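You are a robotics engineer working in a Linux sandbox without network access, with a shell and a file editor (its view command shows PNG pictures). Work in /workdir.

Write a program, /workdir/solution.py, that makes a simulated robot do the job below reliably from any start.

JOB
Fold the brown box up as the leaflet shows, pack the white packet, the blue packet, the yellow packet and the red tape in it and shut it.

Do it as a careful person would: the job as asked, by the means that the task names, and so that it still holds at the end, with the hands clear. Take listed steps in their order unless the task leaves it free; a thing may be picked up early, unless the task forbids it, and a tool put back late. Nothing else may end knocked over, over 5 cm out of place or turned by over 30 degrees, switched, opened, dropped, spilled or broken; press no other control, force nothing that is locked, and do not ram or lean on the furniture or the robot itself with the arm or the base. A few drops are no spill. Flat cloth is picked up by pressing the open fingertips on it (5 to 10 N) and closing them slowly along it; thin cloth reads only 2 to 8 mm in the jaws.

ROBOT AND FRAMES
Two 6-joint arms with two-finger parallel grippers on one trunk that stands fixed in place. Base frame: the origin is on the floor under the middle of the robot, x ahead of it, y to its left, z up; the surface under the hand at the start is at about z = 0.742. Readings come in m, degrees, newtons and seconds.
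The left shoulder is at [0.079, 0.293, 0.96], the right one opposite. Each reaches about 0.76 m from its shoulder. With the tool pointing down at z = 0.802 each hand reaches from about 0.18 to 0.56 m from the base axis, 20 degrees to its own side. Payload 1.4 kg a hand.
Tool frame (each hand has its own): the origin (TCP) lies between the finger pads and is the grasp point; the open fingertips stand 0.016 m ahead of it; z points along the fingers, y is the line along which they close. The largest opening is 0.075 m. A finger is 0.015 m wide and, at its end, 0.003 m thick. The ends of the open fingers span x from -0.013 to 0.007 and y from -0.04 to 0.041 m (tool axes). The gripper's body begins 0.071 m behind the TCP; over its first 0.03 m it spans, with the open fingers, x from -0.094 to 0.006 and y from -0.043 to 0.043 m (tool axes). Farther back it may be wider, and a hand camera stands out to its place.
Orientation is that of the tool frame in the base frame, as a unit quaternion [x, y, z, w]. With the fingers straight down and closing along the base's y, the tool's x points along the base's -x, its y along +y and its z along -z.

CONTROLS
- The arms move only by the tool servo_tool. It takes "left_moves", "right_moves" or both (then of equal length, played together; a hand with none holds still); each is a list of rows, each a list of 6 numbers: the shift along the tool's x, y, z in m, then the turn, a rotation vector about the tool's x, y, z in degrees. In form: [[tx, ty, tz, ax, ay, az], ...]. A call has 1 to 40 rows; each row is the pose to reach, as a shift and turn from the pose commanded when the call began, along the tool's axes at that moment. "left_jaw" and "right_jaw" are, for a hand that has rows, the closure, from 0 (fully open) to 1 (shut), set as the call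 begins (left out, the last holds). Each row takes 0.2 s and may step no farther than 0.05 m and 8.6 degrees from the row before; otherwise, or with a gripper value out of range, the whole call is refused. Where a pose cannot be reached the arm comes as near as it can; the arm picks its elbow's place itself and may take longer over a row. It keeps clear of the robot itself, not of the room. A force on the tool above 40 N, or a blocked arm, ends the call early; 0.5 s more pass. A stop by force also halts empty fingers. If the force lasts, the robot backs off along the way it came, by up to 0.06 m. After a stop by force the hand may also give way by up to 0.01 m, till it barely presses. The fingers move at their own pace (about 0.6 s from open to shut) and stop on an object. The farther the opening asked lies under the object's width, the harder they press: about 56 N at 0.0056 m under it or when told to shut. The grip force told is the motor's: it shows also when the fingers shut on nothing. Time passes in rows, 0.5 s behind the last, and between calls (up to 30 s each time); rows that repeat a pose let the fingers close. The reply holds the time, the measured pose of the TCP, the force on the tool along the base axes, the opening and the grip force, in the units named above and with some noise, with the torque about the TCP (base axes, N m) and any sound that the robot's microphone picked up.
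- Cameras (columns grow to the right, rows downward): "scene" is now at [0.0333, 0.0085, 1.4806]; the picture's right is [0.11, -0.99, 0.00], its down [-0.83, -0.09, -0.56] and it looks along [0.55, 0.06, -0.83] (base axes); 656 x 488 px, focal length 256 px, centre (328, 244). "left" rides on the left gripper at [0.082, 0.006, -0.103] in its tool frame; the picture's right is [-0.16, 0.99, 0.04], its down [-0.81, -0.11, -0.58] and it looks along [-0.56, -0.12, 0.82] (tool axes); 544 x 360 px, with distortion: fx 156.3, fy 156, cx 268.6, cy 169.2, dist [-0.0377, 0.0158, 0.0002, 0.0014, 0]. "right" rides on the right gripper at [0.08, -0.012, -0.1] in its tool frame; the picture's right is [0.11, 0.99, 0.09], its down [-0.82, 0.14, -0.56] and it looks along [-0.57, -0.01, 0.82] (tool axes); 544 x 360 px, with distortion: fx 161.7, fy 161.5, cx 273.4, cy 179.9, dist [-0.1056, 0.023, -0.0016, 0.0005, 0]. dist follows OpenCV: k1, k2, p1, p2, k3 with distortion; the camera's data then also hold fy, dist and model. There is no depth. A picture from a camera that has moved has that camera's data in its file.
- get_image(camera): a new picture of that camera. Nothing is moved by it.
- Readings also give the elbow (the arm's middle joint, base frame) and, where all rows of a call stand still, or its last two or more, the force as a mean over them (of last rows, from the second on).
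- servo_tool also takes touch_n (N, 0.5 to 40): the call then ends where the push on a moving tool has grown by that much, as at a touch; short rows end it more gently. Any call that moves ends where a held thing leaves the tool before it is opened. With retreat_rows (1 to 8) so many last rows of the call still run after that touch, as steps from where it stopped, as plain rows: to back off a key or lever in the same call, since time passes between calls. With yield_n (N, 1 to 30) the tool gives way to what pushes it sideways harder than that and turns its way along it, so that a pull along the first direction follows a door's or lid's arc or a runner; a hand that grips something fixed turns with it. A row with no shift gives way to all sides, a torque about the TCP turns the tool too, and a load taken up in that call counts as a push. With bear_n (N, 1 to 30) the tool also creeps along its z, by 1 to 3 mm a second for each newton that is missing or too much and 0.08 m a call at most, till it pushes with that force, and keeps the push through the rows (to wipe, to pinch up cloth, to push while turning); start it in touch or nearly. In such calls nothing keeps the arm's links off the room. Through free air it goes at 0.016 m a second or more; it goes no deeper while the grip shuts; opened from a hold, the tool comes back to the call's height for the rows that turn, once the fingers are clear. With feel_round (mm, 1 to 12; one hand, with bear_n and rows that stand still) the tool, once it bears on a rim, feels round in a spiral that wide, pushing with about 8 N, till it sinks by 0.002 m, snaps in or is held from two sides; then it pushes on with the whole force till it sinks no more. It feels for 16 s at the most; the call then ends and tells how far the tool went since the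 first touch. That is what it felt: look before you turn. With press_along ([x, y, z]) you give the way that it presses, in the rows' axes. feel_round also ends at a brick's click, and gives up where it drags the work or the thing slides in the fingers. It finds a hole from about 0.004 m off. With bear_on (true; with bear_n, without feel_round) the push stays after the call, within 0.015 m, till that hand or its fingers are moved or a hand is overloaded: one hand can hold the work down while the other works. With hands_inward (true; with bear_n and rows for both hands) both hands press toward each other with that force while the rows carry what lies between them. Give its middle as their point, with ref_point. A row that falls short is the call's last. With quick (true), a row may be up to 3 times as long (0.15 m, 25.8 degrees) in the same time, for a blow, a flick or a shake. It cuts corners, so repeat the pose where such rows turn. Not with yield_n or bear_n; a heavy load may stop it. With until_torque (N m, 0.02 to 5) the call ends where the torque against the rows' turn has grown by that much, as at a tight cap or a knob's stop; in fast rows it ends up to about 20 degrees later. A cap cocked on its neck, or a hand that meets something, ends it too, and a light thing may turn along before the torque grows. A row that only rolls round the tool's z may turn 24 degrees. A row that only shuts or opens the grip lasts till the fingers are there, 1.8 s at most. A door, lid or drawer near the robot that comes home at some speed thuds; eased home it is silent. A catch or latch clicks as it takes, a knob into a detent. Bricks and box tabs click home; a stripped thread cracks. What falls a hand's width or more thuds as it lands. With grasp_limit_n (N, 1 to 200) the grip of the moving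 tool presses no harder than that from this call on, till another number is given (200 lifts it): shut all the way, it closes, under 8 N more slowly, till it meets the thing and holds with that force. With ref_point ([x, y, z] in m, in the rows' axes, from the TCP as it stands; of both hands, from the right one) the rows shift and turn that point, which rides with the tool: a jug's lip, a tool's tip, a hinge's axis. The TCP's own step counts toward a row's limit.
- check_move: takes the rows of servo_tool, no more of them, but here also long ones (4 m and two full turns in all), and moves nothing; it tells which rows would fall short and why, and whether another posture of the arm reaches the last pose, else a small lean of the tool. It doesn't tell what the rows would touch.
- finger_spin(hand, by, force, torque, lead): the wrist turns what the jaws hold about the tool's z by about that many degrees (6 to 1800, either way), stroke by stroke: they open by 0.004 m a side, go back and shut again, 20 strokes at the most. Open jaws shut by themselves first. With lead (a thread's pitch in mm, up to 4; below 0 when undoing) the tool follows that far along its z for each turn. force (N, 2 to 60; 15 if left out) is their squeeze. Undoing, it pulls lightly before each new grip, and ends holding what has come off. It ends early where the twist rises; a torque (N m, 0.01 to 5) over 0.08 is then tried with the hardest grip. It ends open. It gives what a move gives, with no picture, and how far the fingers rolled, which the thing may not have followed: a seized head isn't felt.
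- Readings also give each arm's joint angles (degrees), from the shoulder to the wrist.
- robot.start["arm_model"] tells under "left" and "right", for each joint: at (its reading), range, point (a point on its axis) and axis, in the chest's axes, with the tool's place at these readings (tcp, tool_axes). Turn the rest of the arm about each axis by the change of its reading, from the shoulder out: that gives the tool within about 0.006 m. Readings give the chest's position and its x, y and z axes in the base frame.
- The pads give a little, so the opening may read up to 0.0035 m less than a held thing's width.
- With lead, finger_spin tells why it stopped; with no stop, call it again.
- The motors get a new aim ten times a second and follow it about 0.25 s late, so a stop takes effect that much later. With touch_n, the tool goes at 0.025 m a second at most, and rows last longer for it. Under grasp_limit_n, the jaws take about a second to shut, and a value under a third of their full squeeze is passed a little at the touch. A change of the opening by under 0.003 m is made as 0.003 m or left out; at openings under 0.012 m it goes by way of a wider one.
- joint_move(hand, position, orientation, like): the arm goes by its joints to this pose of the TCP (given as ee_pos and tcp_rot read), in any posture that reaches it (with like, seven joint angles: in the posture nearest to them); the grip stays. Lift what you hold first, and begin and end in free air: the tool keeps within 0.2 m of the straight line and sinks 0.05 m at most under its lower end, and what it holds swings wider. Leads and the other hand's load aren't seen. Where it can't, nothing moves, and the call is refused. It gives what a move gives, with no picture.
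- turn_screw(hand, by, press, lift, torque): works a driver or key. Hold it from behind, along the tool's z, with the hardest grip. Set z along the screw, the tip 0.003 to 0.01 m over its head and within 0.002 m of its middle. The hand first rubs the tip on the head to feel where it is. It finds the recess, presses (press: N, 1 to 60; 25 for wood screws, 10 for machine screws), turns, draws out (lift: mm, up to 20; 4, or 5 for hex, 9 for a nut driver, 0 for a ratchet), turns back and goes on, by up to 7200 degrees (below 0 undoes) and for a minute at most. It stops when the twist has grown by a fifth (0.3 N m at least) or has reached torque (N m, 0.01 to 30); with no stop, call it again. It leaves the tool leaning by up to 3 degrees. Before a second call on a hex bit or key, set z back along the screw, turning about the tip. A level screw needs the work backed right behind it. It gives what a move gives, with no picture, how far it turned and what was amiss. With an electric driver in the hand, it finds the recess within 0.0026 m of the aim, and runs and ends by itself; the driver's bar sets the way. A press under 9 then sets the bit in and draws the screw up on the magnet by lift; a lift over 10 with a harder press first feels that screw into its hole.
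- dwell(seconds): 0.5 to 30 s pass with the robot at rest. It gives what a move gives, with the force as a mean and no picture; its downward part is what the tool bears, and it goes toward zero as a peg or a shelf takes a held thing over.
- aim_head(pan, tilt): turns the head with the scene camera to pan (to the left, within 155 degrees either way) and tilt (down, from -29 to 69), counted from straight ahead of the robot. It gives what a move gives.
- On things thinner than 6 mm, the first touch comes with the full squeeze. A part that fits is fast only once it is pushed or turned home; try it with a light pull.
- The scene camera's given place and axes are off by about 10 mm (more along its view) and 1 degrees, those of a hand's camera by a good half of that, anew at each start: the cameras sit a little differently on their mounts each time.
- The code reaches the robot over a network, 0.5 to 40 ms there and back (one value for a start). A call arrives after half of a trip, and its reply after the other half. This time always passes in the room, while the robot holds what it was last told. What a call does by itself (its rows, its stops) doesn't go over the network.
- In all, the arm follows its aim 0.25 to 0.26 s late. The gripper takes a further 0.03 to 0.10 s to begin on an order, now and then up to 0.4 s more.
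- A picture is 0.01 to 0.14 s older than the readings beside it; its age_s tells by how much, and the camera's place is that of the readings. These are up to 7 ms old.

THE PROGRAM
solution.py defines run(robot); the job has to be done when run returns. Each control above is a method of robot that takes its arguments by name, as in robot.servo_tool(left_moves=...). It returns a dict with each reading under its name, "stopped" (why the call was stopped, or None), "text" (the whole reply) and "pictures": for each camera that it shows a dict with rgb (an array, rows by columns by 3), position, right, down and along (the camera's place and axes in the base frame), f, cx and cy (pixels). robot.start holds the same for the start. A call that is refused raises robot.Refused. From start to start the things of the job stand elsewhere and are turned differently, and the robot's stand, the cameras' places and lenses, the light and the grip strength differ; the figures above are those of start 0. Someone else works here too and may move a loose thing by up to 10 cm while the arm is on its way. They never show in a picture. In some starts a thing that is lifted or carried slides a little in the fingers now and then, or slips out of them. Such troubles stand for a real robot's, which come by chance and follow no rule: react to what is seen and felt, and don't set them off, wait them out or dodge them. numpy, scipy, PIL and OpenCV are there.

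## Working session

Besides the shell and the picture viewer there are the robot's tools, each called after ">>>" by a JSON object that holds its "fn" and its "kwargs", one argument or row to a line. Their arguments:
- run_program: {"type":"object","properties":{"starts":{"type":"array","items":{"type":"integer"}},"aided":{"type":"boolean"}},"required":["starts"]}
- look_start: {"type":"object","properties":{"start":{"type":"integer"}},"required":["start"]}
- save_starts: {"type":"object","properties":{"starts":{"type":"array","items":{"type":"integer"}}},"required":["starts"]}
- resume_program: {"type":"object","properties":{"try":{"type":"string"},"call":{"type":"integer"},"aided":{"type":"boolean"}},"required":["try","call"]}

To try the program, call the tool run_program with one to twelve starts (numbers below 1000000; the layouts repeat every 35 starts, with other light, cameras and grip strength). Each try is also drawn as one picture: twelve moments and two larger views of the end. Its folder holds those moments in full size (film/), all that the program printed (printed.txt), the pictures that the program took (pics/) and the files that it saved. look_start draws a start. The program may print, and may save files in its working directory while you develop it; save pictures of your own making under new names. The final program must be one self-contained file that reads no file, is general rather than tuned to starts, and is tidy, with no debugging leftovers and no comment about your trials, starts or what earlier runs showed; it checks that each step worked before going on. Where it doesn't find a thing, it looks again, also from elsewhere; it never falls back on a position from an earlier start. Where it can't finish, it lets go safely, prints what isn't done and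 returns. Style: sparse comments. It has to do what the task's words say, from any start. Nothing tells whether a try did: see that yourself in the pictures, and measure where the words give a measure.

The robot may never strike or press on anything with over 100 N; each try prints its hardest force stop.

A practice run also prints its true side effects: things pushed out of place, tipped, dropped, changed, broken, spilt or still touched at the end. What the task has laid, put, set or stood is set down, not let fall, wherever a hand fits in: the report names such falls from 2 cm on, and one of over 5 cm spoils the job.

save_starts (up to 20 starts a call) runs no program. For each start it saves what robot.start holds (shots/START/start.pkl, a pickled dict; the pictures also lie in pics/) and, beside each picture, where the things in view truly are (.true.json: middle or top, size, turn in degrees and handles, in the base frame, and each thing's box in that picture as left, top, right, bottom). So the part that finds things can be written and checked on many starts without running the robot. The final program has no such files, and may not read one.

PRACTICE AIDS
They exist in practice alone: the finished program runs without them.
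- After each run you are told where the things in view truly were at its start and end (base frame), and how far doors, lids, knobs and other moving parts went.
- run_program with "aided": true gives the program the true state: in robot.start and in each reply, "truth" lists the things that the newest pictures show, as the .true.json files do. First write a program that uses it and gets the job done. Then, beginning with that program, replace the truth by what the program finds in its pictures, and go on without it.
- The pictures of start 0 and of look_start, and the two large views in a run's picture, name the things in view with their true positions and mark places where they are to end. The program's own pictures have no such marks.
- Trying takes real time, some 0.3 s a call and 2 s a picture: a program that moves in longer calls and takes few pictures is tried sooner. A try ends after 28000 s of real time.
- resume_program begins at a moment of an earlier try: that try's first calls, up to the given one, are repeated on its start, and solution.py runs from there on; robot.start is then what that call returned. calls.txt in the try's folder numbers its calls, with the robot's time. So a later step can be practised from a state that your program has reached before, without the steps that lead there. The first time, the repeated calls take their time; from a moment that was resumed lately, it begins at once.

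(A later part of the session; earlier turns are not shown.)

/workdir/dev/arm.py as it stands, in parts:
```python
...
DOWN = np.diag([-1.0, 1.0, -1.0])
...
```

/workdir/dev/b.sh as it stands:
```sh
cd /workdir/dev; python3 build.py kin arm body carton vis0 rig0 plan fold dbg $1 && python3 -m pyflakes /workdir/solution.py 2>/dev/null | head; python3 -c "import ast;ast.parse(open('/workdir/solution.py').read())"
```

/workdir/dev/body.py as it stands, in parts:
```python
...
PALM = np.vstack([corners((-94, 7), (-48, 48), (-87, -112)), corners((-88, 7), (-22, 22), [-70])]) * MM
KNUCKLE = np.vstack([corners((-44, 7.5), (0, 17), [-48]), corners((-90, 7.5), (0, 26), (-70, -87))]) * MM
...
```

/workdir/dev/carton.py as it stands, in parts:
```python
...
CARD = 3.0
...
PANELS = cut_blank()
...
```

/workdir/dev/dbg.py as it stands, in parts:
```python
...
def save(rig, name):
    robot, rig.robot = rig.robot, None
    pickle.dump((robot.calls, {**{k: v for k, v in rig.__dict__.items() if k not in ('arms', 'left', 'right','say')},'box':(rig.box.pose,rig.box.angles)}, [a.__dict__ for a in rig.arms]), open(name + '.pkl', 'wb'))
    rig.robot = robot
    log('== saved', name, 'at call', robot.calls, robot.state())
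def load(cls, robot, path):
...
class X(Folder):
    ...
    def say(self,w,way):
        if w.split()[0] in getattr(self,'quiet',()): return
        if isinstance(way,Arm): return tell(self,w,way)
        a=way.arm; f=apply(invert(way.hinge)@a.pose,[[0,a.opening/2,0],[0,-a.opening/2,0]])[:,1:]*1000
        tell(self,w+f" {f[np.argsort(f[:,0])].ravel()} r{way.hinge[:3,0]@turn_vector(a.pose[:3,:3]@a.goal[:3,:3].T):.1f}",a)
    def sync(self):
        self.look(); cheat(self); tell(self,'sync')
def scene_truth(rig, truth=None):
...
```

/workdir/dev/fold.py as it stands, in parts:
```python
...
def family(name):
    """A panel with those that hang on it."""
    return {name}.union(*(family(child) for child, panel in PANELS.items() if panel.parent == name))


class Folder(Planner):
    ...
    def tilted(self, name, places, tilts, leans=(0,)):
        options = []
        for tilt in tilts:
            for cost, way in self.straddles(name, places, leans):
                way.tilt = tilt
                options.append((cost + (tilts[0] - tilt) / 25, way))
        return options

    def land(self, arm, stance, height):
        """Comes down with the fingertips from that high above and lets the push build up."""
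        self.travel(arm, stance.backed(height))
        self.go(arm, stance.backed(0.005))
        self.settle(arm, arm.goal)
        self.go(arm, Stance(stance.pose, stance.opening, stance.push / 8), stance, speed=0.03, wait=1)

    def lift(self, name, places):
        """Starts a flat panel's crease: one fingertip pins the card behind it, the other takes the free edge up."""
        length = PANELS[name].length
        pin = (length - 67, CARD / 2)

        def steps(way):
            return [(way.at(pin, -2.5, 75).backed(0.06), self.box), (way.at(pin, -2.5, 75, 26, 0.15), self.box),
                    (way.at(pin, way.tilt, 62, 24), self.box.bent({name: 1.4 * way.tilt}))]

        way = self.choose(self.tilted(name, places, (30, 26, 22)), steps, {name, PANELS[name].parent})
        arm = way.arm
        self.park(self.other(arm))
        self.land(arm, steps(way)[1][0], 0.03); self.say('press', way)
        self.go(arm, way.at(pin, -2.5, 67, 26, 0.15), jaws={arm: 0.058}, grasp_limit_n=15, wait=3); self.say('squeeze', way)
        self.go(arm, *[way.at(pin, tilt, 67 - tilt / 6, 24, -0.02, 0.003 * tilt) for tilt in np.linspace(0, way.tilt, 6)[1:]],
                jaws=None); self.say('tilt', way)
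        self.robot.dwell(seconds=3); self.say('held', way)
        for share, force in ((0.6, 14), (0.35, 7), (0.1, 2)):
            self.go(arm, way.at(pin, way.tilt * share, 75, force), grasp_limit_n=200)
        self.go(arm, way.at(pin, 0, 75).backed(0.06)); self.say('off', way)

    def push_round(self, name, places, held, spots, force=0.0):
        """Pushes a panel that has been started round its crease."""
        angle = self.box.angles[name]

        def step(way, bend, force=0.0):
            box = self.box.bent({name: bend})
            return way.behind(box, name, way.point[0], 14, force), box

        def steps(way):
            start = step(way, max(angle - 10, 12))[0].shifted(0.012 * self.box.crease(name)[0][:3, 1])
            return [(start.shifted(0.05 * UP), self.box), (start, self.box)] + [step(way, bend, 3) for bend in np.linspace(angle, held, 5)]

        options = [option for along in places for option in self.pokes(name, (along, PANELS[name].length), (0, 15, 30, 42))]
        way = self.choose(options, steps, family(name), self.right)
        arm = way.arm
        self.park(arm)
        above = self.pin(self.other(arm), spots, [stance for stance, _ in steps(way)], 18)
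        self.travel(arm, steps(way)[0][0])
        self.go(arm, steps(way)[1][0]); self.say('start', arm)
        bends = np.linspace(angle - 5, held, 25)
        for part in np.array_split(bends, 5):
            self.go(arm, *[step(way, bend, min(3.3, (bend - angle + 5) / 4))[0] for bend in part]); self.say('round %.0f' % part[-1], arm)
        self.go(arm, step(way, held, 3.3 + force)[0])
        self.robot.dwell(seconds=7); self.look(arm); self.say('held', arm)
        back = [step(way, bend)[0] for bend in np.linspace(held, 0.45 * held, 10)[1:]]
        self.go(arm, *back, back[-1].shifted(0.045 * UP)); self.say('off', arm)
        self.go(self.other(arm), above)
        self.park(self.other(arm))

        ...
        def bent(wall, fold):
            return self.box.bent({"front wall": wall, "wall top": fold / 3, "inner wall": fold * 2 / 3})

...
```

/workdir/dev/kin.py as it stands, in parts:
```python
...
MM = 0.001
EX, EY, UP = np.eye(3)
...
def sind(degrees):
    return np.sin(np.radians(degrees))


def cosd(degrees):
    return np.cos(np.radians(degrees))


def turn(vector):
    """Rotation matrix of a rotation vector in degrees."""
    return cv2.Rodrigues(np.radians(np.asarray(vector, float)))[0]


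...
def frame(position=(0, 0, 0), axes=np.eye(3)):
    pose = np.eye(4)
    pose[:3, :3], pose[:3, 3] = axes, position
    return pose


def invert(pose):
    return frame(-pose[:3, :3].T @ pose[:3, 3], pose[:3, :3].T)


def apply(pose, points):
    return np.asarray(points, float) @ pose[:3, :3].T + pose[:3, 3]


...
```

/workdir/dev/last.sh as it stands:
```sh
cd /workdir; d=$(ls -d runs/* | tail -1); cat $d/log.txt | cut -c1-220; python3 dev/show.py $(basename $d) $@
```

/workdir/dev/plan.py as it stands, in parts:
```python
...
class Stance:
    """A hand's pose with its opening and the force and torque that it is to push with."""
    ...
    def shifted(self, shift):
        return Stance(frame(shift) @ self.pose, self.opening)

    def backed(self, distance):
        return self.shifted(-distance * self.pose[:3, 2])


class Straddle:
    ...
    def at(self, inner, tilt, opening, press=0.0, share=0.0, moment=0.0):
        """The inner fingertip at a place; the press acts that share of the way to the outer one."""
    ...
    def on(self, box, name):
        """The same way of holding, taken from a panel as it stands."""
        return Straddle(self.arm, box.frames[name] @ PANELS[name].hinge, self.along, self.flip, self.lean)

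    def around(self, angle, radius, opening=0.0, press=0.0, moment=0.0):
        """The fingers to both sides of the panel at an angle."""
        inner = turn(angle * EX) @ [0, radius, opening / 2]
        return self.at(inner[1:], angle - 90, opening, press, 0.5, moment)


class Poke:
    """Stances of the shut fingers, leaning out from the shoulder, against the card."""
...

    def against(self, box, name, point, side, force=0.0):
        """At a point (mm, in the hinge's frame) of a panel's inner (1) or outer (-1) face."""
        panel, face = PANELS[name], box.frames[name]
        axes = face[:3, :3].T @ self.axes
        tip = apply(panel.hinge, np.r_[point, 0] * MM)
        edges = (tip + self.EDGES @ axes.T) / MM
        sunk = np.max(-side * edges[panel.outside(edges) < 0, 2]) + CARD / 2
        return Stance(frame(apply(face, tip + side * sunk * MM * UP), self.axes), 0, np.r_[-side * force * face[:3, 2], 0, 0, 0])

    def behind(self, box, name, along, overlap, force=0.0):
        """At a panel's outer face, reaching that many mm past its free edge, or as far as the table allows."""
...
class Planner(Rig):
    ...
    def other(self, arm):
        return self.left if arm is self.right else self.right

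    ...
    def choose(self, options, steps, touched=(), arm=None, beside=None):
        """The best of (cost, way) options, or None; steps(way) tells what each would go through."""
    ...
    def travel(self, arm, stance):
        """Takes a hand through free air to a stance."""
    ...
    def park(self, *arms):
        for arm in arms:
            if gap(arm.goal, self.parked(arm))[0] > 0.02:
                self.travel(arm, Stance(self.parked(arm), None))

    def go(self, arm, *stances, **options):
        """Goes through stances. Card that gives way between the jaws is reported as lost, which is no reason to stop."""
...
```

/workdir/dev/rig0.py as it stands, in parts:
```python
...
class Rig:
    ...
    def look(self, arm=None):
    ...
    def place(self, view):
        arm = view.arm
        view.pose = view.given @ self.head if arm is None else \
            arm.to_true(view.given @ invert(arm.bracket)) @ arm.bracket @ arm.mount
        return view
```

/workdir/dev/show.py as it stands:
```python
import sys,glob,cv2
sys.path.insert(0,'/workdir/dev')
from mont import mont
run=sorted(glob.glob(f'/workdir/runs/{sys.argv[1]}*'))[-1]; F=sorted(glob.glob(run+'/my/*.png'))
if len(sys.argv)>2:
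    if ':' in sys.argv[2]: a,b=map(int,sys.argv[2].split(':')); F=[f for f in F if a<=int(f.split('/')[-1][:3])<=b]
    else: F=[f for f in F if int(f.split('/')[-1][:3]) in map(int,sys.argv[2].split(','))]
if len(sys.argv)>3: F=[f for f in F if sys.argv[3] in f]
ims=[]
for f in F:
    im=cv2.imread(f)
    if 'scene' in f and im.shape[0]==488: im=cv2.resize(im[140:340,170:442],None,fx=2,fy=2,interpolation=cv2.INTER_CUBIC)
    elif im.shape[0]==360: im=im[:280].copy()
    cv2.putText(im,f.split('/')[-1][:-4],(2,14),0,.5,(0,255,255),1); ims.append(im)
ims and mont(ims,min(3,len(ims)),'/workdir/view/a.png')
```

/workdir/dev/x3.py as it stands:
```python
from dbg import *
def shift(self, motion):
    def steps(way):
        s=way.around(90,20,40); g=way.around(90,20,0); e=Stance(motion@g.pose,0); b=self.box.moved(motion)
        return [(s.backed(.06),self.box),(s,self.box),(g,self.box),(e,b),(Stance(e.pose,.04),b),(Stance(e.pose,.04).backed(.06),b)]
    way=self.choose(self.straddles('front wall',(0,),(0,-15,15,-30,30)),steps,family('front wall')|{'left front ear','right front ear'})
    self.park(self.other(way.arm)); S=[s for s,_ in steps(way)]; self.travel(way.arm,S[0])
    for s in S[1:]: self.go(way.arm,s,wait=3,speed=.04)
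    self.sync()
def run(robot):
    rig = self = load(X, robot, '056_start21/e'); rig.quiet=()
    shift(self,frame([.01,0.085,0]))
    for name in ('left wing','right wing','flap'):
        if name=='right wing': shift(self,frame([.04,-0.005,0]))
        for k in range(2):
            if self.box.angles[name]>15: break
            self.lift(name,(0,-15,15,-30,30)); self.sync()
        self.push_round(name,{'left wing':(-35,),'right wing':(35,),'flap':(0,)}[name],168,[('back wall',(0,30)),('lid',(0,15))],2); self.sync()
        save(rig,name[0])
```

View /workdir/view/a.png

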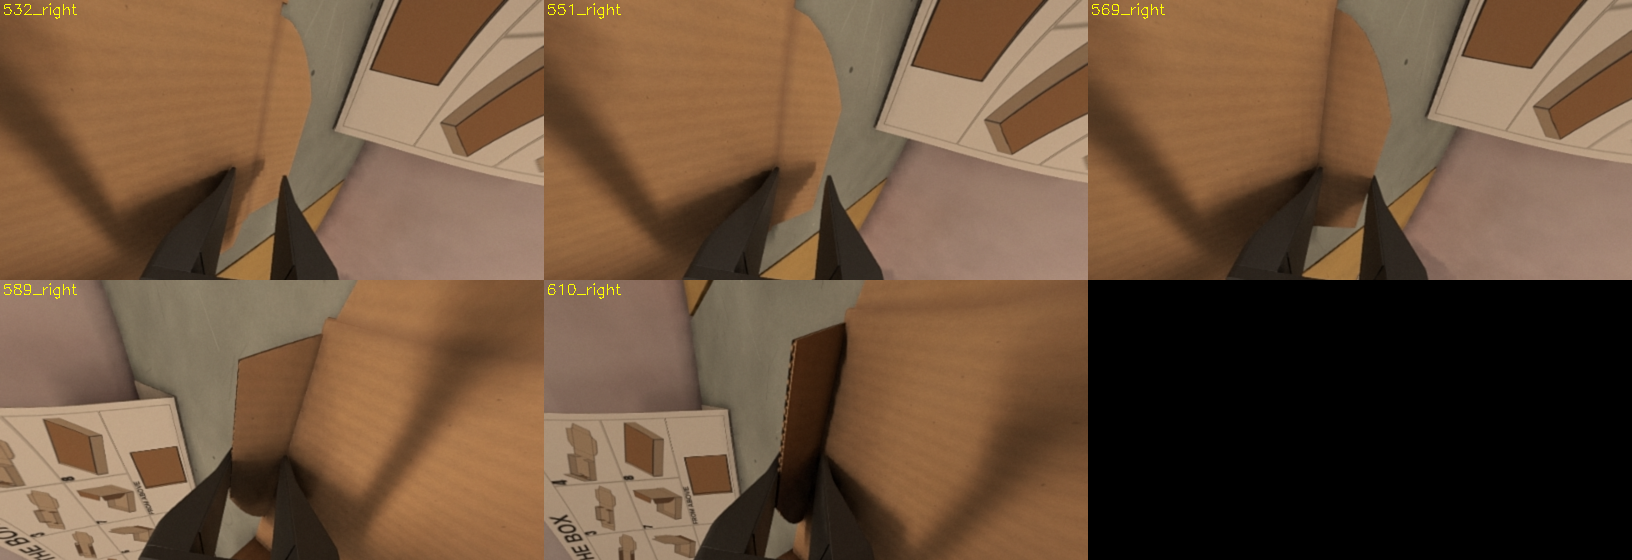

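```bash
cd /workdir; python3 - <<'E'
t=open('dev/fold.py').read()
a=t.index("    def lift("); b=t.index("    def push_round(")
t=t[:a]+'''    def stroke(self, name, places, held):
        """Bends a panel on, to the held angle at most: one fingertip pins the card behind the crease, the other takes the panel along."""
        length, angle = PANELS[name].length, self.box.angles[name]
        pin = (-min(length + 7, 67 - length * cosd(angle)), CARD / 2)
        held = min(held, 50 - 2.5 * pin[0])
        depth = CARD / 2 - np.dot([sind(held), -cosd(held)], pin)
        low, share, press = (-2.5, 0.15, 26) if angle < 5 else (0, 0, 26 if angle < 50 else 20)

        def end(way):
            if held < 90 + way.tilt:
                return way.tilt, length * cosd(held - way.tilt) - pin[0] * cosd(way.tilt)
            width = max(depth / sind(180 - held + way.tilt), -pin[0] - 24)
            return np.degrees(np.arcsin(depth / width)) + held - 180, width

        def steps(way):
            return [(way.at(pin, low, 75).backed(0.06), self.box), (way.at(pin, low, 75, press, share), self.box)] + \\
                [(way.at(pin, way.tilt, width, press), self.box.bent({name: bend}))
                 for width, bend in ((60, angle + way.tilt), (end(way)[1], held))[:1 + (angle > 20)]]

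        way = self.choose(self.tilted(name, places, (30, 26, 22), (0,) if angle < 5 else (0, -12, 12, -24, 24)), steps,
                          {name, PANELS[name].parent})
        arm, (last, narrowest) = way.arm, end(way)
        self.park(self.other(arm))
        self.land(arm, steps(way)[1][0], 0.025 + length * sind(angle) * MM); self.say('press', way)
        width = length * cosd(angle) - pin[0]
        self.go(arm, way.at(pin, low, width, press, share), jaws={arm: (width - 10) * MM}, grasp_limit_n=11, wait=6); self.say('squeeze', way)
        for tilt in [way.tilt / 2] + [way.tilt] * 7:
            width = arm.opening / MM
            self.go(arm, way.at(pin, tilt, max(width - 6, narrowest), press, -0.02, 0.003 * tilt),
                    jaws={arm: max(width - 11, narrowest) * MM}, wait=1); self.say('tilt', way)
            if tilt == way.tilt and (angle < 12 or not narrowest + 1.5 < arm.opening / MM < width - 1.5):
                break
        width = arm.opening / MM
        tilt = last if width < narrowest + 3 else tilt
        self.go(arm, way.at(pin, tilt, width, press, 0.3 * (tilt < way.tilt), 0.1), jaws=None)
        self.robot.dwell(seconds=7); self.look(arm); self.say('held', way)
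        for share, force in ((0.15, 12), (0.5, 6), (1, 2)):
            self.go(arm, way.at(pin, tilt * (1 - share), width + share * (75 - width), force), grasp_limit_n=200)
        self.go(arm, way.at(pin, 0, 75).backed(0.075)); self.say('off', way)

'''+t[b:]
open('dev/fold.py','w').write(t)
t=open('dev/x3.py').read()
a=t.index("def run(")
t=t[:a]+'''def run(robot):
    rig = self = load(X, robot, '056_start21/e'); rig.quiet=('off','press')
    shift(self,frame([.01,0.06,0]))
    for name in ('left wing','right wing','flap'):
        if name=='right wing': shift(self,frame([.05,-0.005,0]))
        for k in range(6):
            if self.box.angles[name]>92: break
            self.stroke(name,(0,-15,15,-30,30),168); self.sync()
        save(rig,name[0]); rig.quiet+=('tilt','squeeze')
'''
open('dev/x3.py','w').write(t)
E
bash dev/b.sh x3
```

```text
(no output)
```

>>> {"fn": "resume_program", "kwargs": {
  "try": "056_start21",
  "call": 499,
  "aided": true
}}

```text
start 21: the program ran to its end; ended at 1392 s after 242 calls; force stops 0; side effects: none; picture: runs/062_start21/film.png
truly, at the start (base frame, m): brown box middle [0.386, -0.063, 0.75], turned 173.0 degrees; white packet middle [0.472, 0.172, 0.759], turned 78.0 degrees; brown box inside top [0.386, -0.065, 0.751], turned 173.0 degrees; blue packet middle [0.594, 0.135, 0.759], turned 65.0 degrees; yellow packet middle [0.4, 0.222, 0.758], turned -19.0 degrees; red tape middle [0.324, 0.18, 0.758], turned 21.0 degrees; brown box right side middle [0.27, -0.05, 0.75], turned to 0.0 degrees (shut 90.0, open 0.0); brown box right back ear middle [0.256, -0.171, 0.75], turned to 0.0 degrees (shut 90.0, open 0.0); brown box inner wall middle [0.407, 0.115, 0.75], turned to 0.0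 degrees (shut 90.0, open 0.0); brown box wall top middle [0.404, 0.087, 0.75], turned to -0.0 degrees (shut 90.0, open 0.0); brown box right front ear middle [0.284, 0.072, 0.75], turned to -0.0 degrees (shut 90.0, open 0.0); brown box back wall middle [0.373, -0.185, 0.75], turned to -0.0 degrees (shut 90.0, open 0.0); brown box front wall middle [0.4, 0.058, 0.75], turned to -0.0 degrees (shut 90.0, open 0.0); small buffing wheel middle [0.301, 0.381, 0.755], turned -74.0 degrees; knurled nut middle [0.372, 0.382, 0.756], turned 108.0 degrees; large buffing wheel middle [0.226, 0.389, 0.755], turned -97.0 degrees
truly, at the end (base frame, m): brown box middle [0.428, -0.021, 0.75], turned 175.0 degrees; white packet middle [0.472, 0.172, 0.759], turned 78.0 degrees; brown box inside top [0.427, -0.023, 0.751], turned 175.0 degrees; blue packet middle [0.594, 0.135, 0.759], turned 65.0 degrees; yellow packet middle [0.374, 0.273, 0.758], turned -19.0 degrees; red tape middle [0.324, 0.18, 0.758], turned 21.0 degrees; brown box lid flap middle [0.399, -0.348, 0.771], turned to 98.2 degrees (shut 90.0, open 0.0); brown box right lid wing middle [0.323, -0.256, 0.77], turned to 99.2 degrees (shut 90.0, open 0.0); brown box lid middle [0.407, -0.26, 0.75], turned to 0.0 degrees (shut 90.0, open 0.0); brown box left lid wing middle [0.491, -0.271, 0.77], turned to 97.0 degrees (shut 90.0, open 0.0); brown box back wall middle [0.417, -0.143, 0.75], turned to -0.0 degrees (shut 90.0, open 0.0); brown box right back ear middle [0.356, -0.111, 0.776], turned to 84.9 degrees (shut 90.0, open 0.0); brown box left back ear middle [0.482, -0.123, 0.776], turned to 83.0 degrees (shut 90.0, open 0.0); polishing case middle [0.211, 0.621, 0.785], turned -91.0 degrees; large buffing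 wheel middle [0.226, 0.389, 0.755], turned -97.0 degrees; small buffing wheel middle [0.301, 0.381, 0.755], turned -74.0 degrees
truly, parts that move: brown box right side turns from 90 (shut) to 0 (open) degrees: 0 at the start, 0 to 89.3 on the way, 89.2 at the end; brown box right back ear turns from 90 (shut) to 0 (open) degrees: 0 at the start, 0 to 85.1 on the way, 84.9 at the end; brown box inner wall turns from 90 (shut) to 0 (open) degrees: 0 at the start, 0 to 94 on the way, 94 at the end; brown box wall top turns from 90 (shut) to 0 (open) degrees: -0 at the start, -0 to 88.6 on the way, 85.2 at the end; brown box right front ear turns from 90 (shut) to 0 (open) degrees: -0 at the start, -0 to -0 on the way, -0 at the end; brown box back wall turns from 90 (shut) to 0 (open) degrees: -0 at the start, -0.1 to 0.2 on the way, -0 at the end; brown box front wall turns from 90 (shut) to 0 (open) degrees: -0 at the start, -0 to 89.8 on the way, 89.5 at the end; brown box left side turns from 90 (shut) to 0 (open) degrees: 89.3 at the start, 89.2 to 89.3 on the way, 89.2 at the end
```

```bash
cd /workdir; bash dev/last.sh 0:999 | grep -v choose
```

```text
507 sync: | box379,-22,750/177/0 LBe=83 Ls=89 RBe=85 Rs=89 fw=89 in=92 top=87
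515 squeeze [-19.3   1.6  44.3  -0.4] r0.7: r -100.0,252.5,0.6 e-3,-0,1 F0,0,24 o63.7 | box380,-22,750/177/0
516 tilt [-22.2   1.5  28.3  14.9] r-0.1: r -90.6,254.7,8.2 e1,2,-1 F-0,0,26 o52.3 | Lw=3
517 tilt [-21.7   2.2  13.8  22.2] r-0.6: r -83.5,256.5,12.2 e1,3,-1 F-2,-1,23 o40.8 |
520 held [-21.6   2.9  13.6  23.7] r0.5: r -83.5,255.5,13.3 e-2,2,2 F-2,-1,22 o40.8 |
525 sync: |
532 squeeze [-19.    1.6  44.6  -0.1] r0.9: r -100.3,252.5,0.7 e-3,-1,1 F-1,1,27 o63.7 | box381,-22,750/177/0
533 tilt [-22.1   1.6  37.1  18.5] r1.0: r -95.0,254.4,10.1 e-3,1,1 F0,0,23 o61.6 | Lw=29
534 tilt [-20.7   3.   27.9  32.1] r0.9: r -91.1,256.5,17.5 e-3,4,2 F-2,-2,22 o56.7 | Lw=50
537 held [-20.7   2.7  28.   31.7] r0.8: r -91.1,255.4,17.2 e-3,2,2 F-2,-1,21 o56.7 |
542 sync: | Lw=26
547 squeeze [-26.    2.   39.3   2.6] r0.5: r -94.1,252.4,2.3 e-1,-1,1 F-0,0,24 o65.3 |
548 tilt [-28.    1.8  30.   17.7] r0.3: r -88.5,255.1,9.8 e-0,2,1 F-2,-1,24 o60.1 | Lw=51
549 tilt [-26.9   2.3  17.1  27.6] r-0.1: r -82.6,255.6,15.0 e0,3,-0 F-1,-1,21 o50.7 | Lw=76
550 tilt [-22.7   3.5  15.7  27. ] r1.5: r -84.0,255.9,15.2 e-5,3,3 F-3,-1,19 o45.0 | box379,-21,750/176/0 Lw=70
551 tilt [-19.7   3.8  16.3  26.3] r2.1: r -85.8,258.0,15.1 e-9,5,4 F-5,-2,17 o42.4 | box378,-21,750/175/0 Lw=67
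552 tilt [-19.4   3.7  16.4  26.5] r2.4: r -86.0,258.1,15.1 e-11,5,5 F-4,-1,20 o42.4 | Lw=68
555 held [-18.9   4.1  16.9  26.2] r1.7: r -86.5,258.4,15.2 e-9,5,3 F-6,-1,18 o42.1 | box376,-20,750/174/0 Lw=60
560 sync: | box375,-19,750/174/0 Lw=36
566 squeeze [-29.6   2.1  34.9   2.2] r0.1: r -90.1,252.2,2.1 e-1,-1,1 F-0,1,25 o64.5 |
567 tilt [-32.3   1.8  20.1  15.3] r-0.6: r -81.4,253.2,8.5 e3,0,-1 F1,2,24 o54.1 | Lw=68
568 tilt [-32.7   1.6   6.2  23.5] r-0.6: r -74.2,254.8,12.6 e2,2,-1 F-1,-0,23 o44.7 | Lw=93
569 tilt [-33.    0.4  -2.9  17.4] r-0.5: r -69.6,256.2,8.9 e3,3,-2 F-1,0,21 o34.6 | Lw=107
570 tilt [-32.9   0.1 -10.5  12.6] r-0.8: r -65.8,255.7,6.4 e2,3,-2 F1,-1,24 o25.7 | Lw=121
573 held [-32.8   0.3 -10.9  12.7] r-0.3: r -65.7,256.1,6.5 e1,3,-1 F-2,-0,23 o25.2 | Lw=122
578 sync: | Lw=71
583 squeeze [-47.9   2.2   5.7   2. ] r-0.3: r -66.4,253.3,2.1 e3,0,1 F0,-0,19 o53.6 | Lw=81
584 tilt [-47.8   3.4  -4.7  15.4] r0.6: r -61.2,253.7,9.4 e-1,1,2 F-0,-0,18 o44.7 | Lw=114
585 tilt [-50.4   3.8 -21.   20.4] r-0.6: r -51.8,254.8,12.1 e2,2,1 F-0,1,20 o33.8 | Lw=137
586 tilt [-49.8   3.5 -25.8  17.4] r0.2: r -49.7,255.2,10.4 e-1,2,2 F1,1,20 o27.8 | Lw=148
589 held [-47.6   2.4 -20.6   8.1] r0.5: r -53.4,255.6,5.2 e-3,3,1 F2,1,20 o27.6 | Lw=164
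594 sync: | Lw=97
== saved l at call 594 box375,-19,750/174/0 LBe=83 Ls=89 Lw=97 RBe=85 Rw=0 bw=-0 flap=0 lid=0
602 sync: | box426,-24,750/174/0 fw=90 in=94 top=85
614 held [-18.7   3.5  14.5  23.4] r1.0: r 85.4,239.1,13.5 e5,1,2 F2,-1,26 o38.7 | box425,-24,750/174/0 Rw=6
619 sync: |
631 held [-18.7   3.5  28.7  32.2] r1.2: r 92.5,237.6,17.9 e5,-0,3 F2,1,27 o55.4 | box425,-23,750/174/0 Rw=50
636 sync: | Rw=26
650 held [-16.5   4.2  18.   26.1] r2.4: r 88.3,250.9,15.2 e11,-2,3 F0,-0,24 o40.8 | box426,-22,750/175/0 Rw=76
655 sync: | box427,-23,750/175/0 Rw=43
669 held [-32.6   3.6 -11.7  15.8] r0.4: r 65.4,252.7,9.7 e2,-0,2 F3,-0,25 o24.2 | box426,-22,750/175/0 Rw=136
674 sync: | box427,-23,750/175/0 Rw=80
685 held [-48.5   2.4 -23.6   7.6] r0.3: r 51.4,251.3,5.0 e2,-2,1 F-1,-1,19 o25.5 | box426,-22,750/175/0 Rw=166
690 sync: | box427,-23,750/175/0 Rw=99
== saved r at call 690 box427,-23,750/175/0 LBe=83 Lw=97 RBe=85 Rs=89 Rw=99 bw=-0 flap=0 lid=0
700 held [-21.9   2.7  28.1  32.4] r0.7: r 29.3,333.1,17.5 e-1,2,1 F2,2,24 o58.2 | box427,-25,750/175/0 flap=51
705 sync: | box427,-24,750/175/0 flap=27
718 held [-27.3   2.5  -6.3  14.5] r-0.2: r 29.1,313.2,8.5 e-1,1,1 F1,2,26 o24.2 | box427,-25,750/175/0 flap=118
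723 sync: | box427,-23,750/175/0 flap=69
736 held [-48.4   2.7 -23.3   8.3] r0.9: r 31.4,294.1,5.5 e1,2,1 F-0,-0,21 o25.7 | box427,-24,750/175/0 flap=166
741 sync: | box428,-21,750/175/0 flap=98
== saved f at call 741 box428,-21,750/175/0 LBe=83 Lw=97 RBe=85 Rw=99 bw=-0 flap=98 lid=0
```

```bash
cd /workdir
python3 - <<'E'
t=open('dev/fold.py').read()
t=t.rstrip('\n')+'''

    def raise_back(self):
        """Pinches a wing and draws the back wall up by the taut lid."""
        def steps(way):
            def grip(bend, opening=0.0, pull=0.0):
                box = self.box.bent({"back wall": bend})
                pose = way.on(box, way.name).around(0, 14, opening).pose
                return Stance(pose, opening * MM, np.r_[box.frames["lid"][:3, :3] @ [0, pull, pull / 4], 0, 0, 0]), box
            rest = 0.5 * way.tilt
            return [(grip(0, 30)[0].shifted(0.05 * UP), self.box), grip(0, 30), grip(0)] + \\
                [grip(bend, 0, 4) for bend in np.linspace(0, way.tilt, 7)[1:]] + [grip(0.75 * way.tilt), grip(rest), grip(rest, 30),
                (grip(rest, 30)[0].backed(0.07), grip(rest)[1])]

        options = []
        for name in ("right wing", "left wing"):
            for cost, way in self.tilted(name, (0,), (80, 70, 60, 50), (-35, 35, -25, 25)):
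                way.name = name
                options.append((cost, way))
        spots = [("floor", (x, y)) for x in (0, -40, 40) for y in (0, 30)]
        beside = [Poke(self.left, self.box.pose[:3, 3], 25, 0).against(self.box, "floor", (0, 0), 1)]
        way = self.choose(options, steps, {"right wing", "left wing"}, self.right, beside)
        arm, path = way.arm, [stance for stance, _ in steps(way)]
        self.park(arm)
        above = self.pin(self.left, spots, path, 18)
        self.travel(arm, path[0])
        self.go(arm, path[1])
        self.go(arm, path[2], wait=3); self.say('pinch', arm)
        for s in path[3:9]:
            self.go(arm, s); self.say('up', arm)
        self.robot.dwell(seconds=7); self.say('held', arm)
        self.go(arm, *path[9:11])
        self.go(arm, path[11], wait=2)
        self.go(arm, path[12]); self.say('off', arm)
        self.box = steps(way)[-1][1]
        self.go(self.left, above)

    def pack(self, name, place, size, slot):
        """Takes a thing by two of its sides and sets it down in the box."""
        class Way: pass
        def steps(way):
            axes = place[:3, :3] @ turn(way.yaw * UP) @ turn(-way.lean * EY) @ DOWN
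            grip = frame(place[:3, 3] + 0.011 * UP + axes[:, 2] * 0.006, axes)
            width = size[1 - way.yaw // 90 % 2]
            motion = self.box.pose @ frame(np.r_[slot, CARD / 2] * MM, turn(way.spin * UP)) @ invert(place)
            way.motion = motion
            wide, loose = Stance(grip, 0.075), Stance(motion @ grip, width + 0.008)
            return [(s, self.box) for s in (wide.shifted(0.05 * UP), wide, Stance(grip, width).shifted(0.08 * UP), Stance(loose.pose, width).shifted(0.08 * UP), loose, loose.shifted(0.08 * UP))]
        options = []
        for yaw, lean, spin in product((0, 90, 180, 270), (0, 15, 30, 42), (0, 90, 180, 270)):
            way = Way(); way.arm, way.yaw, way.lean, way.spin = self.left, yaw, lean, spin
            options.append((lean / 60 + 0.3 * (yaw // 90 % 2), way))
        way = self.choose(options, steps, {name, "floor"})
        arm, path = way.arm, [stance for stance, _ in steps(way)]
        self.travel(arm, path[0])
        self.go(arm, path[1])
        self.go(arm, path[1], jaws={arm: 0}, grasp_limit_n=9, wait=6); self.say('grip', arm)
        self.go(arm, path[2], path[3], jaws=None); self.say('over', arm)
        self.go(arm, path[4], jaws=None, speed=0.05, wait=1); self.say('down', arm)
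        self.go(arm, path[4], wait=3, grasp_limit_n=200)
        self.go(arm, path[5]); self.say('off', arm)
        self.things[name] = apply(way.motion, self.things[name])

    def shut(self):
        """Pushes the lid up and over, with a finger of the other hand as a stop before the box."""
        def bent(bend):
            return self.box.bent({"back wall": min(bend, 90), "lid": max(bend - 90, 0)})

        def stop(way):
            stance = Stance(frame(apply(self.box.pose, [0, -0.104, -0.0005]), way.axes), 0, np.r_[-12 * UP, 0, 0, 0])
            return [(stance.shifted(0.07 * UP), self.box)] + [(stance, bent(bend)) for bend in (130, 150, 170)]

        def step(way, bend, force=0.0):
            box = bent(bend)
            stance = way.against(box, "lid", way.point, -1, force, True)
            stance.push[:3] += 0.5 * force * np.clip((bend - 135) / 20, -1, 1) * box.frames["lid"][:3, 1]
            return stance, box

        start = self.box.angles["back wall"] + self.box.angles["lid"]
        def steps(way):
            return [step(way, bend) for bend in np.linspace(start - 10, 180, 8)]

        def ways(arm, tilts, point):
            options = []
            for tilt, lean, flip in product(tilts, (0, -15, 15, -30, 30), (0, 180)):
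                way = Poke(arm, self.box.pose[:3, 3], lean, flip, tilt)
                way.axes, way.point = self.box.pose[:3, :3] @ turn(tilt * EX) @ turn(lean * EY) @ turn(flip * UP) @ DOWN, point
                options.append((abs(lean) / 60 + abs(tilt - tilts[0]) / 40, way))
            return options

        block = self.choose(ways(self.left, (35, 42, 28), None), stop, {"front wall", "floor"})
        edge = lambda way: [(way.behind(bent(bend), "lid", 0, 25), bent(bend)) for bend in np.linspace(start - 12, 112, 9)]
        first = self.choose(ways(self.right, (-30, -40, -20), None), edge, family("back wall"), None, [stop(block)[1][0]])
        self.park(self.right)
        self.land(self.left, stop(block)[1][0], 0.07)
        arm = self.right
        self.travel(arm, edge(first)[0][0])
        for s, _ in edge(first):
            self.go(arm, s); self.say('edge', arm)
        self.robot.dwell(seconds=7); self.look(self.left)
        self.go(arm, *[s for s, _ in edge(first)[::-1]]); self.sync()
        start = self.box.angles["back wall"] + self.box.angles["lid"]
        way = self.choose(ways(self.right, (-38, -45, -30), (0, 50)), lambda way: [(s, bent(185)) if b.angles['lid'] < 30 else (s, b) for s, b in steps(way)], family("back wall"), None, [stop(block)[1][0]])
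        self.travel(arm, steps(way)[0][0].shifted(0.03 * self.box.pose[:3, 1]))
        for part in np.array_split(np.linspace(start - 10, 182, 36), 12):
            self.go(arm, *[step(way, bend, np.interp(bend, (80, 105), (0.3, 3.3)))[0] for bend in part]); self.say('round %.0f' % part[-1], arm)
        self.look(self.left)
        for force in (6, 10, 16):
            self.go(arm, step(way, 180, force)[0], wait=10); self.say('press', arm)
        self.robot.dwell(seconds=10); self.look(self.left); save(self,'shut')
        self.go(arm, step(way, 180)[0], step(way, 180)[0].shifted(0.05 * UP), speed=0.02); self.say('off', arm); self.look(self.left)
'''
open('dev/fold.py','w').write(t)
t=open('dev/plan.py').read()
t=t.replace("def against(self, box, name, point, side, force=0.0):","def against(self, box, name, point, side, force=0.0, palm=False):")
t=t.replace("        edges = (tip + self.EDGES @ axes.T) / MM\n","        edges = (tip + np.vstack([self.EDGES, *[PALM, KNUCKLE, KNUCKLE * [1, -1, 1]] * palm]) @ axes.T) / MM\n")
open('dev/plan.py','w').write(t)
t=open('dev/x3.py').read()
a=t.index("def run(")
t=t[:a]+'''def run(robot):
    rig = self = load(X, robot, '062_start21/f'); rig.quiet=()
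    self.things={}; self.sync(); scene_truth(self)
    self.raise_back(); self.park(self.right); self.sync(); save(rig,'g')
    for name,slot in (('white packet',(-36,36)),('blue packet',(36,36)),('yellow packet',(-36,-32)),('red tape',(36,-32))):
        t=self.robot.known[name]
        self.pack(name,frame([t['centre'][0]+.0006,t['centre'][1]-.003,self.table],turn(UP*t['yaw'])),t['size'],slot); self.sync()
    save(rig,'h')
    self.shut()
'''
open('dev/x3.py','w').write(t)
E
bash dev/b.sh x3
```

```text
(no output)
```

>>> {"fn": "resume_program", "kwargs": {
  "try": "062_start21",
  "call": 741,
  "aided": true
}}

```text
start 21: the program crashed; ended at 1436 s after 21 calls; force stops 0; side effects: none; picture: runs/063_start21/film.png
truly, at the start (base frame, m): brown box middle [0.386, -0.063, 0.75], turned 173.0 degrees; white packet middle [0.472, 0.172, 0.759], turned 78.0 degrees; brown box inside top [0.386, -0.065, 0.751], turned 173.0 degrees; blue packet middle [0.594, 0.135, 0.759], turned 65.0 degrees; yellow packet middle [0.4, 0.222, 0.758], turned -19.0 degrees; red tape middle [0.324, 0.18, 0.758], turned 21.0 degrees; brown box right side middle [0.27, -0.05, 0.75], turned to 0.0 degrees (shut 90.0, open 0.0); brown box right back ear middle [0.256, -0.171, 0.75], turned to 0.0 degrees (shut 90.0, open 0.0); brown box inner wall middle [0.407, 0.115, 0.75], turned to 0.0 degrees (shut 90.0, open 0.0); brown box wall top middle [0.404, 0.087, 0.75], turned to -0.0 degrees (shut 90.0, open 0.0); brown box right front ear middle [0.284, 0.072, 0.75], turned to -0.0 degrees (shut 90.0, open 0.0); brown box back wall middle [0.373, -0.185, 0.75], turned to -0.0 degrees (shut 90.0, open 0.0); brown box front wall middle [0.4,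 0.058, 0.75], turned to -0.0 degrees (shut 90.0, open 0.0); small buffing wheel middle [0.301, 0.381, 0.755], turned -74.0 degrees; knurled nut middle [0.372, 0.382, 0.756], turned 108.0 degrees; large buffing wheel middle [0.226, 0.389, 0.755], turned -97.0 degrees
truly, at the end (base frame, m): brown box middle [0.423, -0.018, 0.75], turned 175.0 degrees; white packet middle [0.472, 0.172, 0.759], turned 78.0 degrees; brown box inside top [0.423, -0.02, 0.751], turned 175.0 degrees; blue packet middle [0.594, 0.135, 0.759], turned 65.0 degrees; yellow packet middle [0.374, 0.273, 0.758], turned -19.0 degrees; red tape middle [0.324, 0.18, 0.758], turned 21.0 degrees; brown box wall top middle [0.431, 0.075, 0.801], turned to 85.1 degrees (shut 90.0, open 0.0); brown box right side middle [0.332, -0.011, 0.776], turned to 89.2 degrees (shut 90.0, open 0.0); brown box inner wall middle [0.43, 0.071, 0.776], turned to 94.1 degrees (shut 90.0, open 0.0); brown box front wall middle [0.431, 0.078, 0.776], turned to 89.5 degrees (shut 90.0, open 0.0); brown box left side middle [0.515, -0.026, 0.776], turned to 89.0 degrees (shut 90.0, open 0.0); brown box right back ear middle [0.352, -0.108, 0.776], turned to 85.5 degrees (shut 90.0, open 0.0); brown box left back ear middle [0.479, -0.119, 0.776], turned to 83.6 degrees (shut 90.0, open 0.0); brown box back wall middle [0.414, -0.139, 0.756], turned to 14.4 degrees (shut 90.0, open 0.0); brown box lid middle [0.404, -0.253, 0.782], turned to -1.9 degrees (shut 90.0, open 0.0); brown box right lid wing middle [0.321, -0.245, 0.803], turned to 99.2 degrees (shut 90.0, open 0.0)
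truly, parts that move: brown box right side turns from 90 (shut) to 0 (open) degrees: 0 at the start, 0 to 89.3 on the way, 89.2 at the end; brown box right back ear turns from 90 (shut) to 0 (open) degrees: 0 at the start, 0 to 86 on the way, 85.5 at the end; brown box inner wall turns from 90 (shut) to 0 (open) degrees: 0 at the start, 0 to 94.1 on the way, 94.1 at the end; brown box wall top turns from 90 (shut) to 0 (open) degrees: -0 at the start, -0 to 88.6 on the way, 85.1 at the end; brown box right front ear turns from 90 (shut) to 0 (open) degrees: -0 at the start, -0 to -0 on the way, -0 at the end; brown box back wall turns from 90 (shut) to 0 (open) degrees: -0 at the start, -0.1 to 46 on the way, 14.4 at the end; brown box front wall turns from 90 (shut) to 0 (open) degrees: -0 at the start, -0 to 89.8 on the way, 89.5 at the end; brown box left side turns from 90 (shut) to 0 (open) degrees: 89.3 at the start, 89 to 89.3 on the way, 89 at the end
Traceback (most recent call last):
  File "solution.py", line 1268, in run
    self.pack(name,frame([t['centre'][0]+.0006,t['centre'][1]-.003,self.table],turn(UP*t['yaw'])),t['size'],slot); self.sync()
    ~~~~~~~~~^^^^^^^^^^^^^^^^^^^^^^^^^^^^^^^^^^^^^^^^^^^^^^^^^^^^^^^^^^^^^^^^^^^^^^^^^^^^^^^^^^^^^^^^^^^^^^^^^^^^
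  File "solution.py", line 1107, in pack
    arm, path = way.arm, [stance for stance, _ in steps(way)]
                ^^^^^^^
AttributeError: 'NoneType' object has no attribute 'arm'
```

```bash
cd /workdir; bash dev/last.sh 0:999
```

```text
742 sync: | box428,-21,750/175/0 LBe=83 Lw=97 RBe=85 Rw=99 flap=98
  choose {'reach': 55, 'things': 5, 'arm': 4} 1.10 ('right', [('along', 0), ('flip', 180), ('lean', 35), ('tilt', 50)])
  choose {'arm': 8} -0.89 ('left', [('lean', 15), ('roll', 45), ('bank', 0)])
749 pinch: r -84.1,252.5,16.5 e1,-1,-2 F0,-1,0 o2.1 | box427,-21,750/175/0 Ls=89 Rs=89 fw=90 in=94 top=85
750 up: r -84.9,251.9,38.5 e0,3,-2 F-0,-1,-1 o2.1 | lid=3
751 up: r -84.8,245.2,59.5 e0,4,-3 F-1,-2,-3 o2.1 | lid=5
752 up: r -84.9,235.2,80.0 e0,5,-3 F-1,-2,-4 o2.1 | lid=6
753 up: r -84.5,222.8,98.0 e1,5,-3 F2,-0,-4 o2.1 | lid=5
754 up: r -84.8,206.0,115.5 e0,5,-2 F-3,-2,-4 o2.1 | bw=38
755 up: r -84.9,188.3,130.5 e0,5,-1 F-4,-2,-5 o2.1 | RBe=86 bw=46
756 held: r -84.9,188.3,130.5 e0,5,-1 F-4,-2,-5 o2.1 |
759 off: r -78.0,243.2,150.8 e0,0,-0 F2,-1,-2 o30.2 | LBe=84 bw=14
762 sync: | box423,-18,750/175/0 lid=-2
== saved g at call 762 box423,-18,750/175/0 LBe=84 Ls=89 RBe=86 Rs=89 Rw=99 bw=14 fw=90 in=94 lid=-2 top=85
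  choose {'reach': 56, 'things': 8} inf None
```

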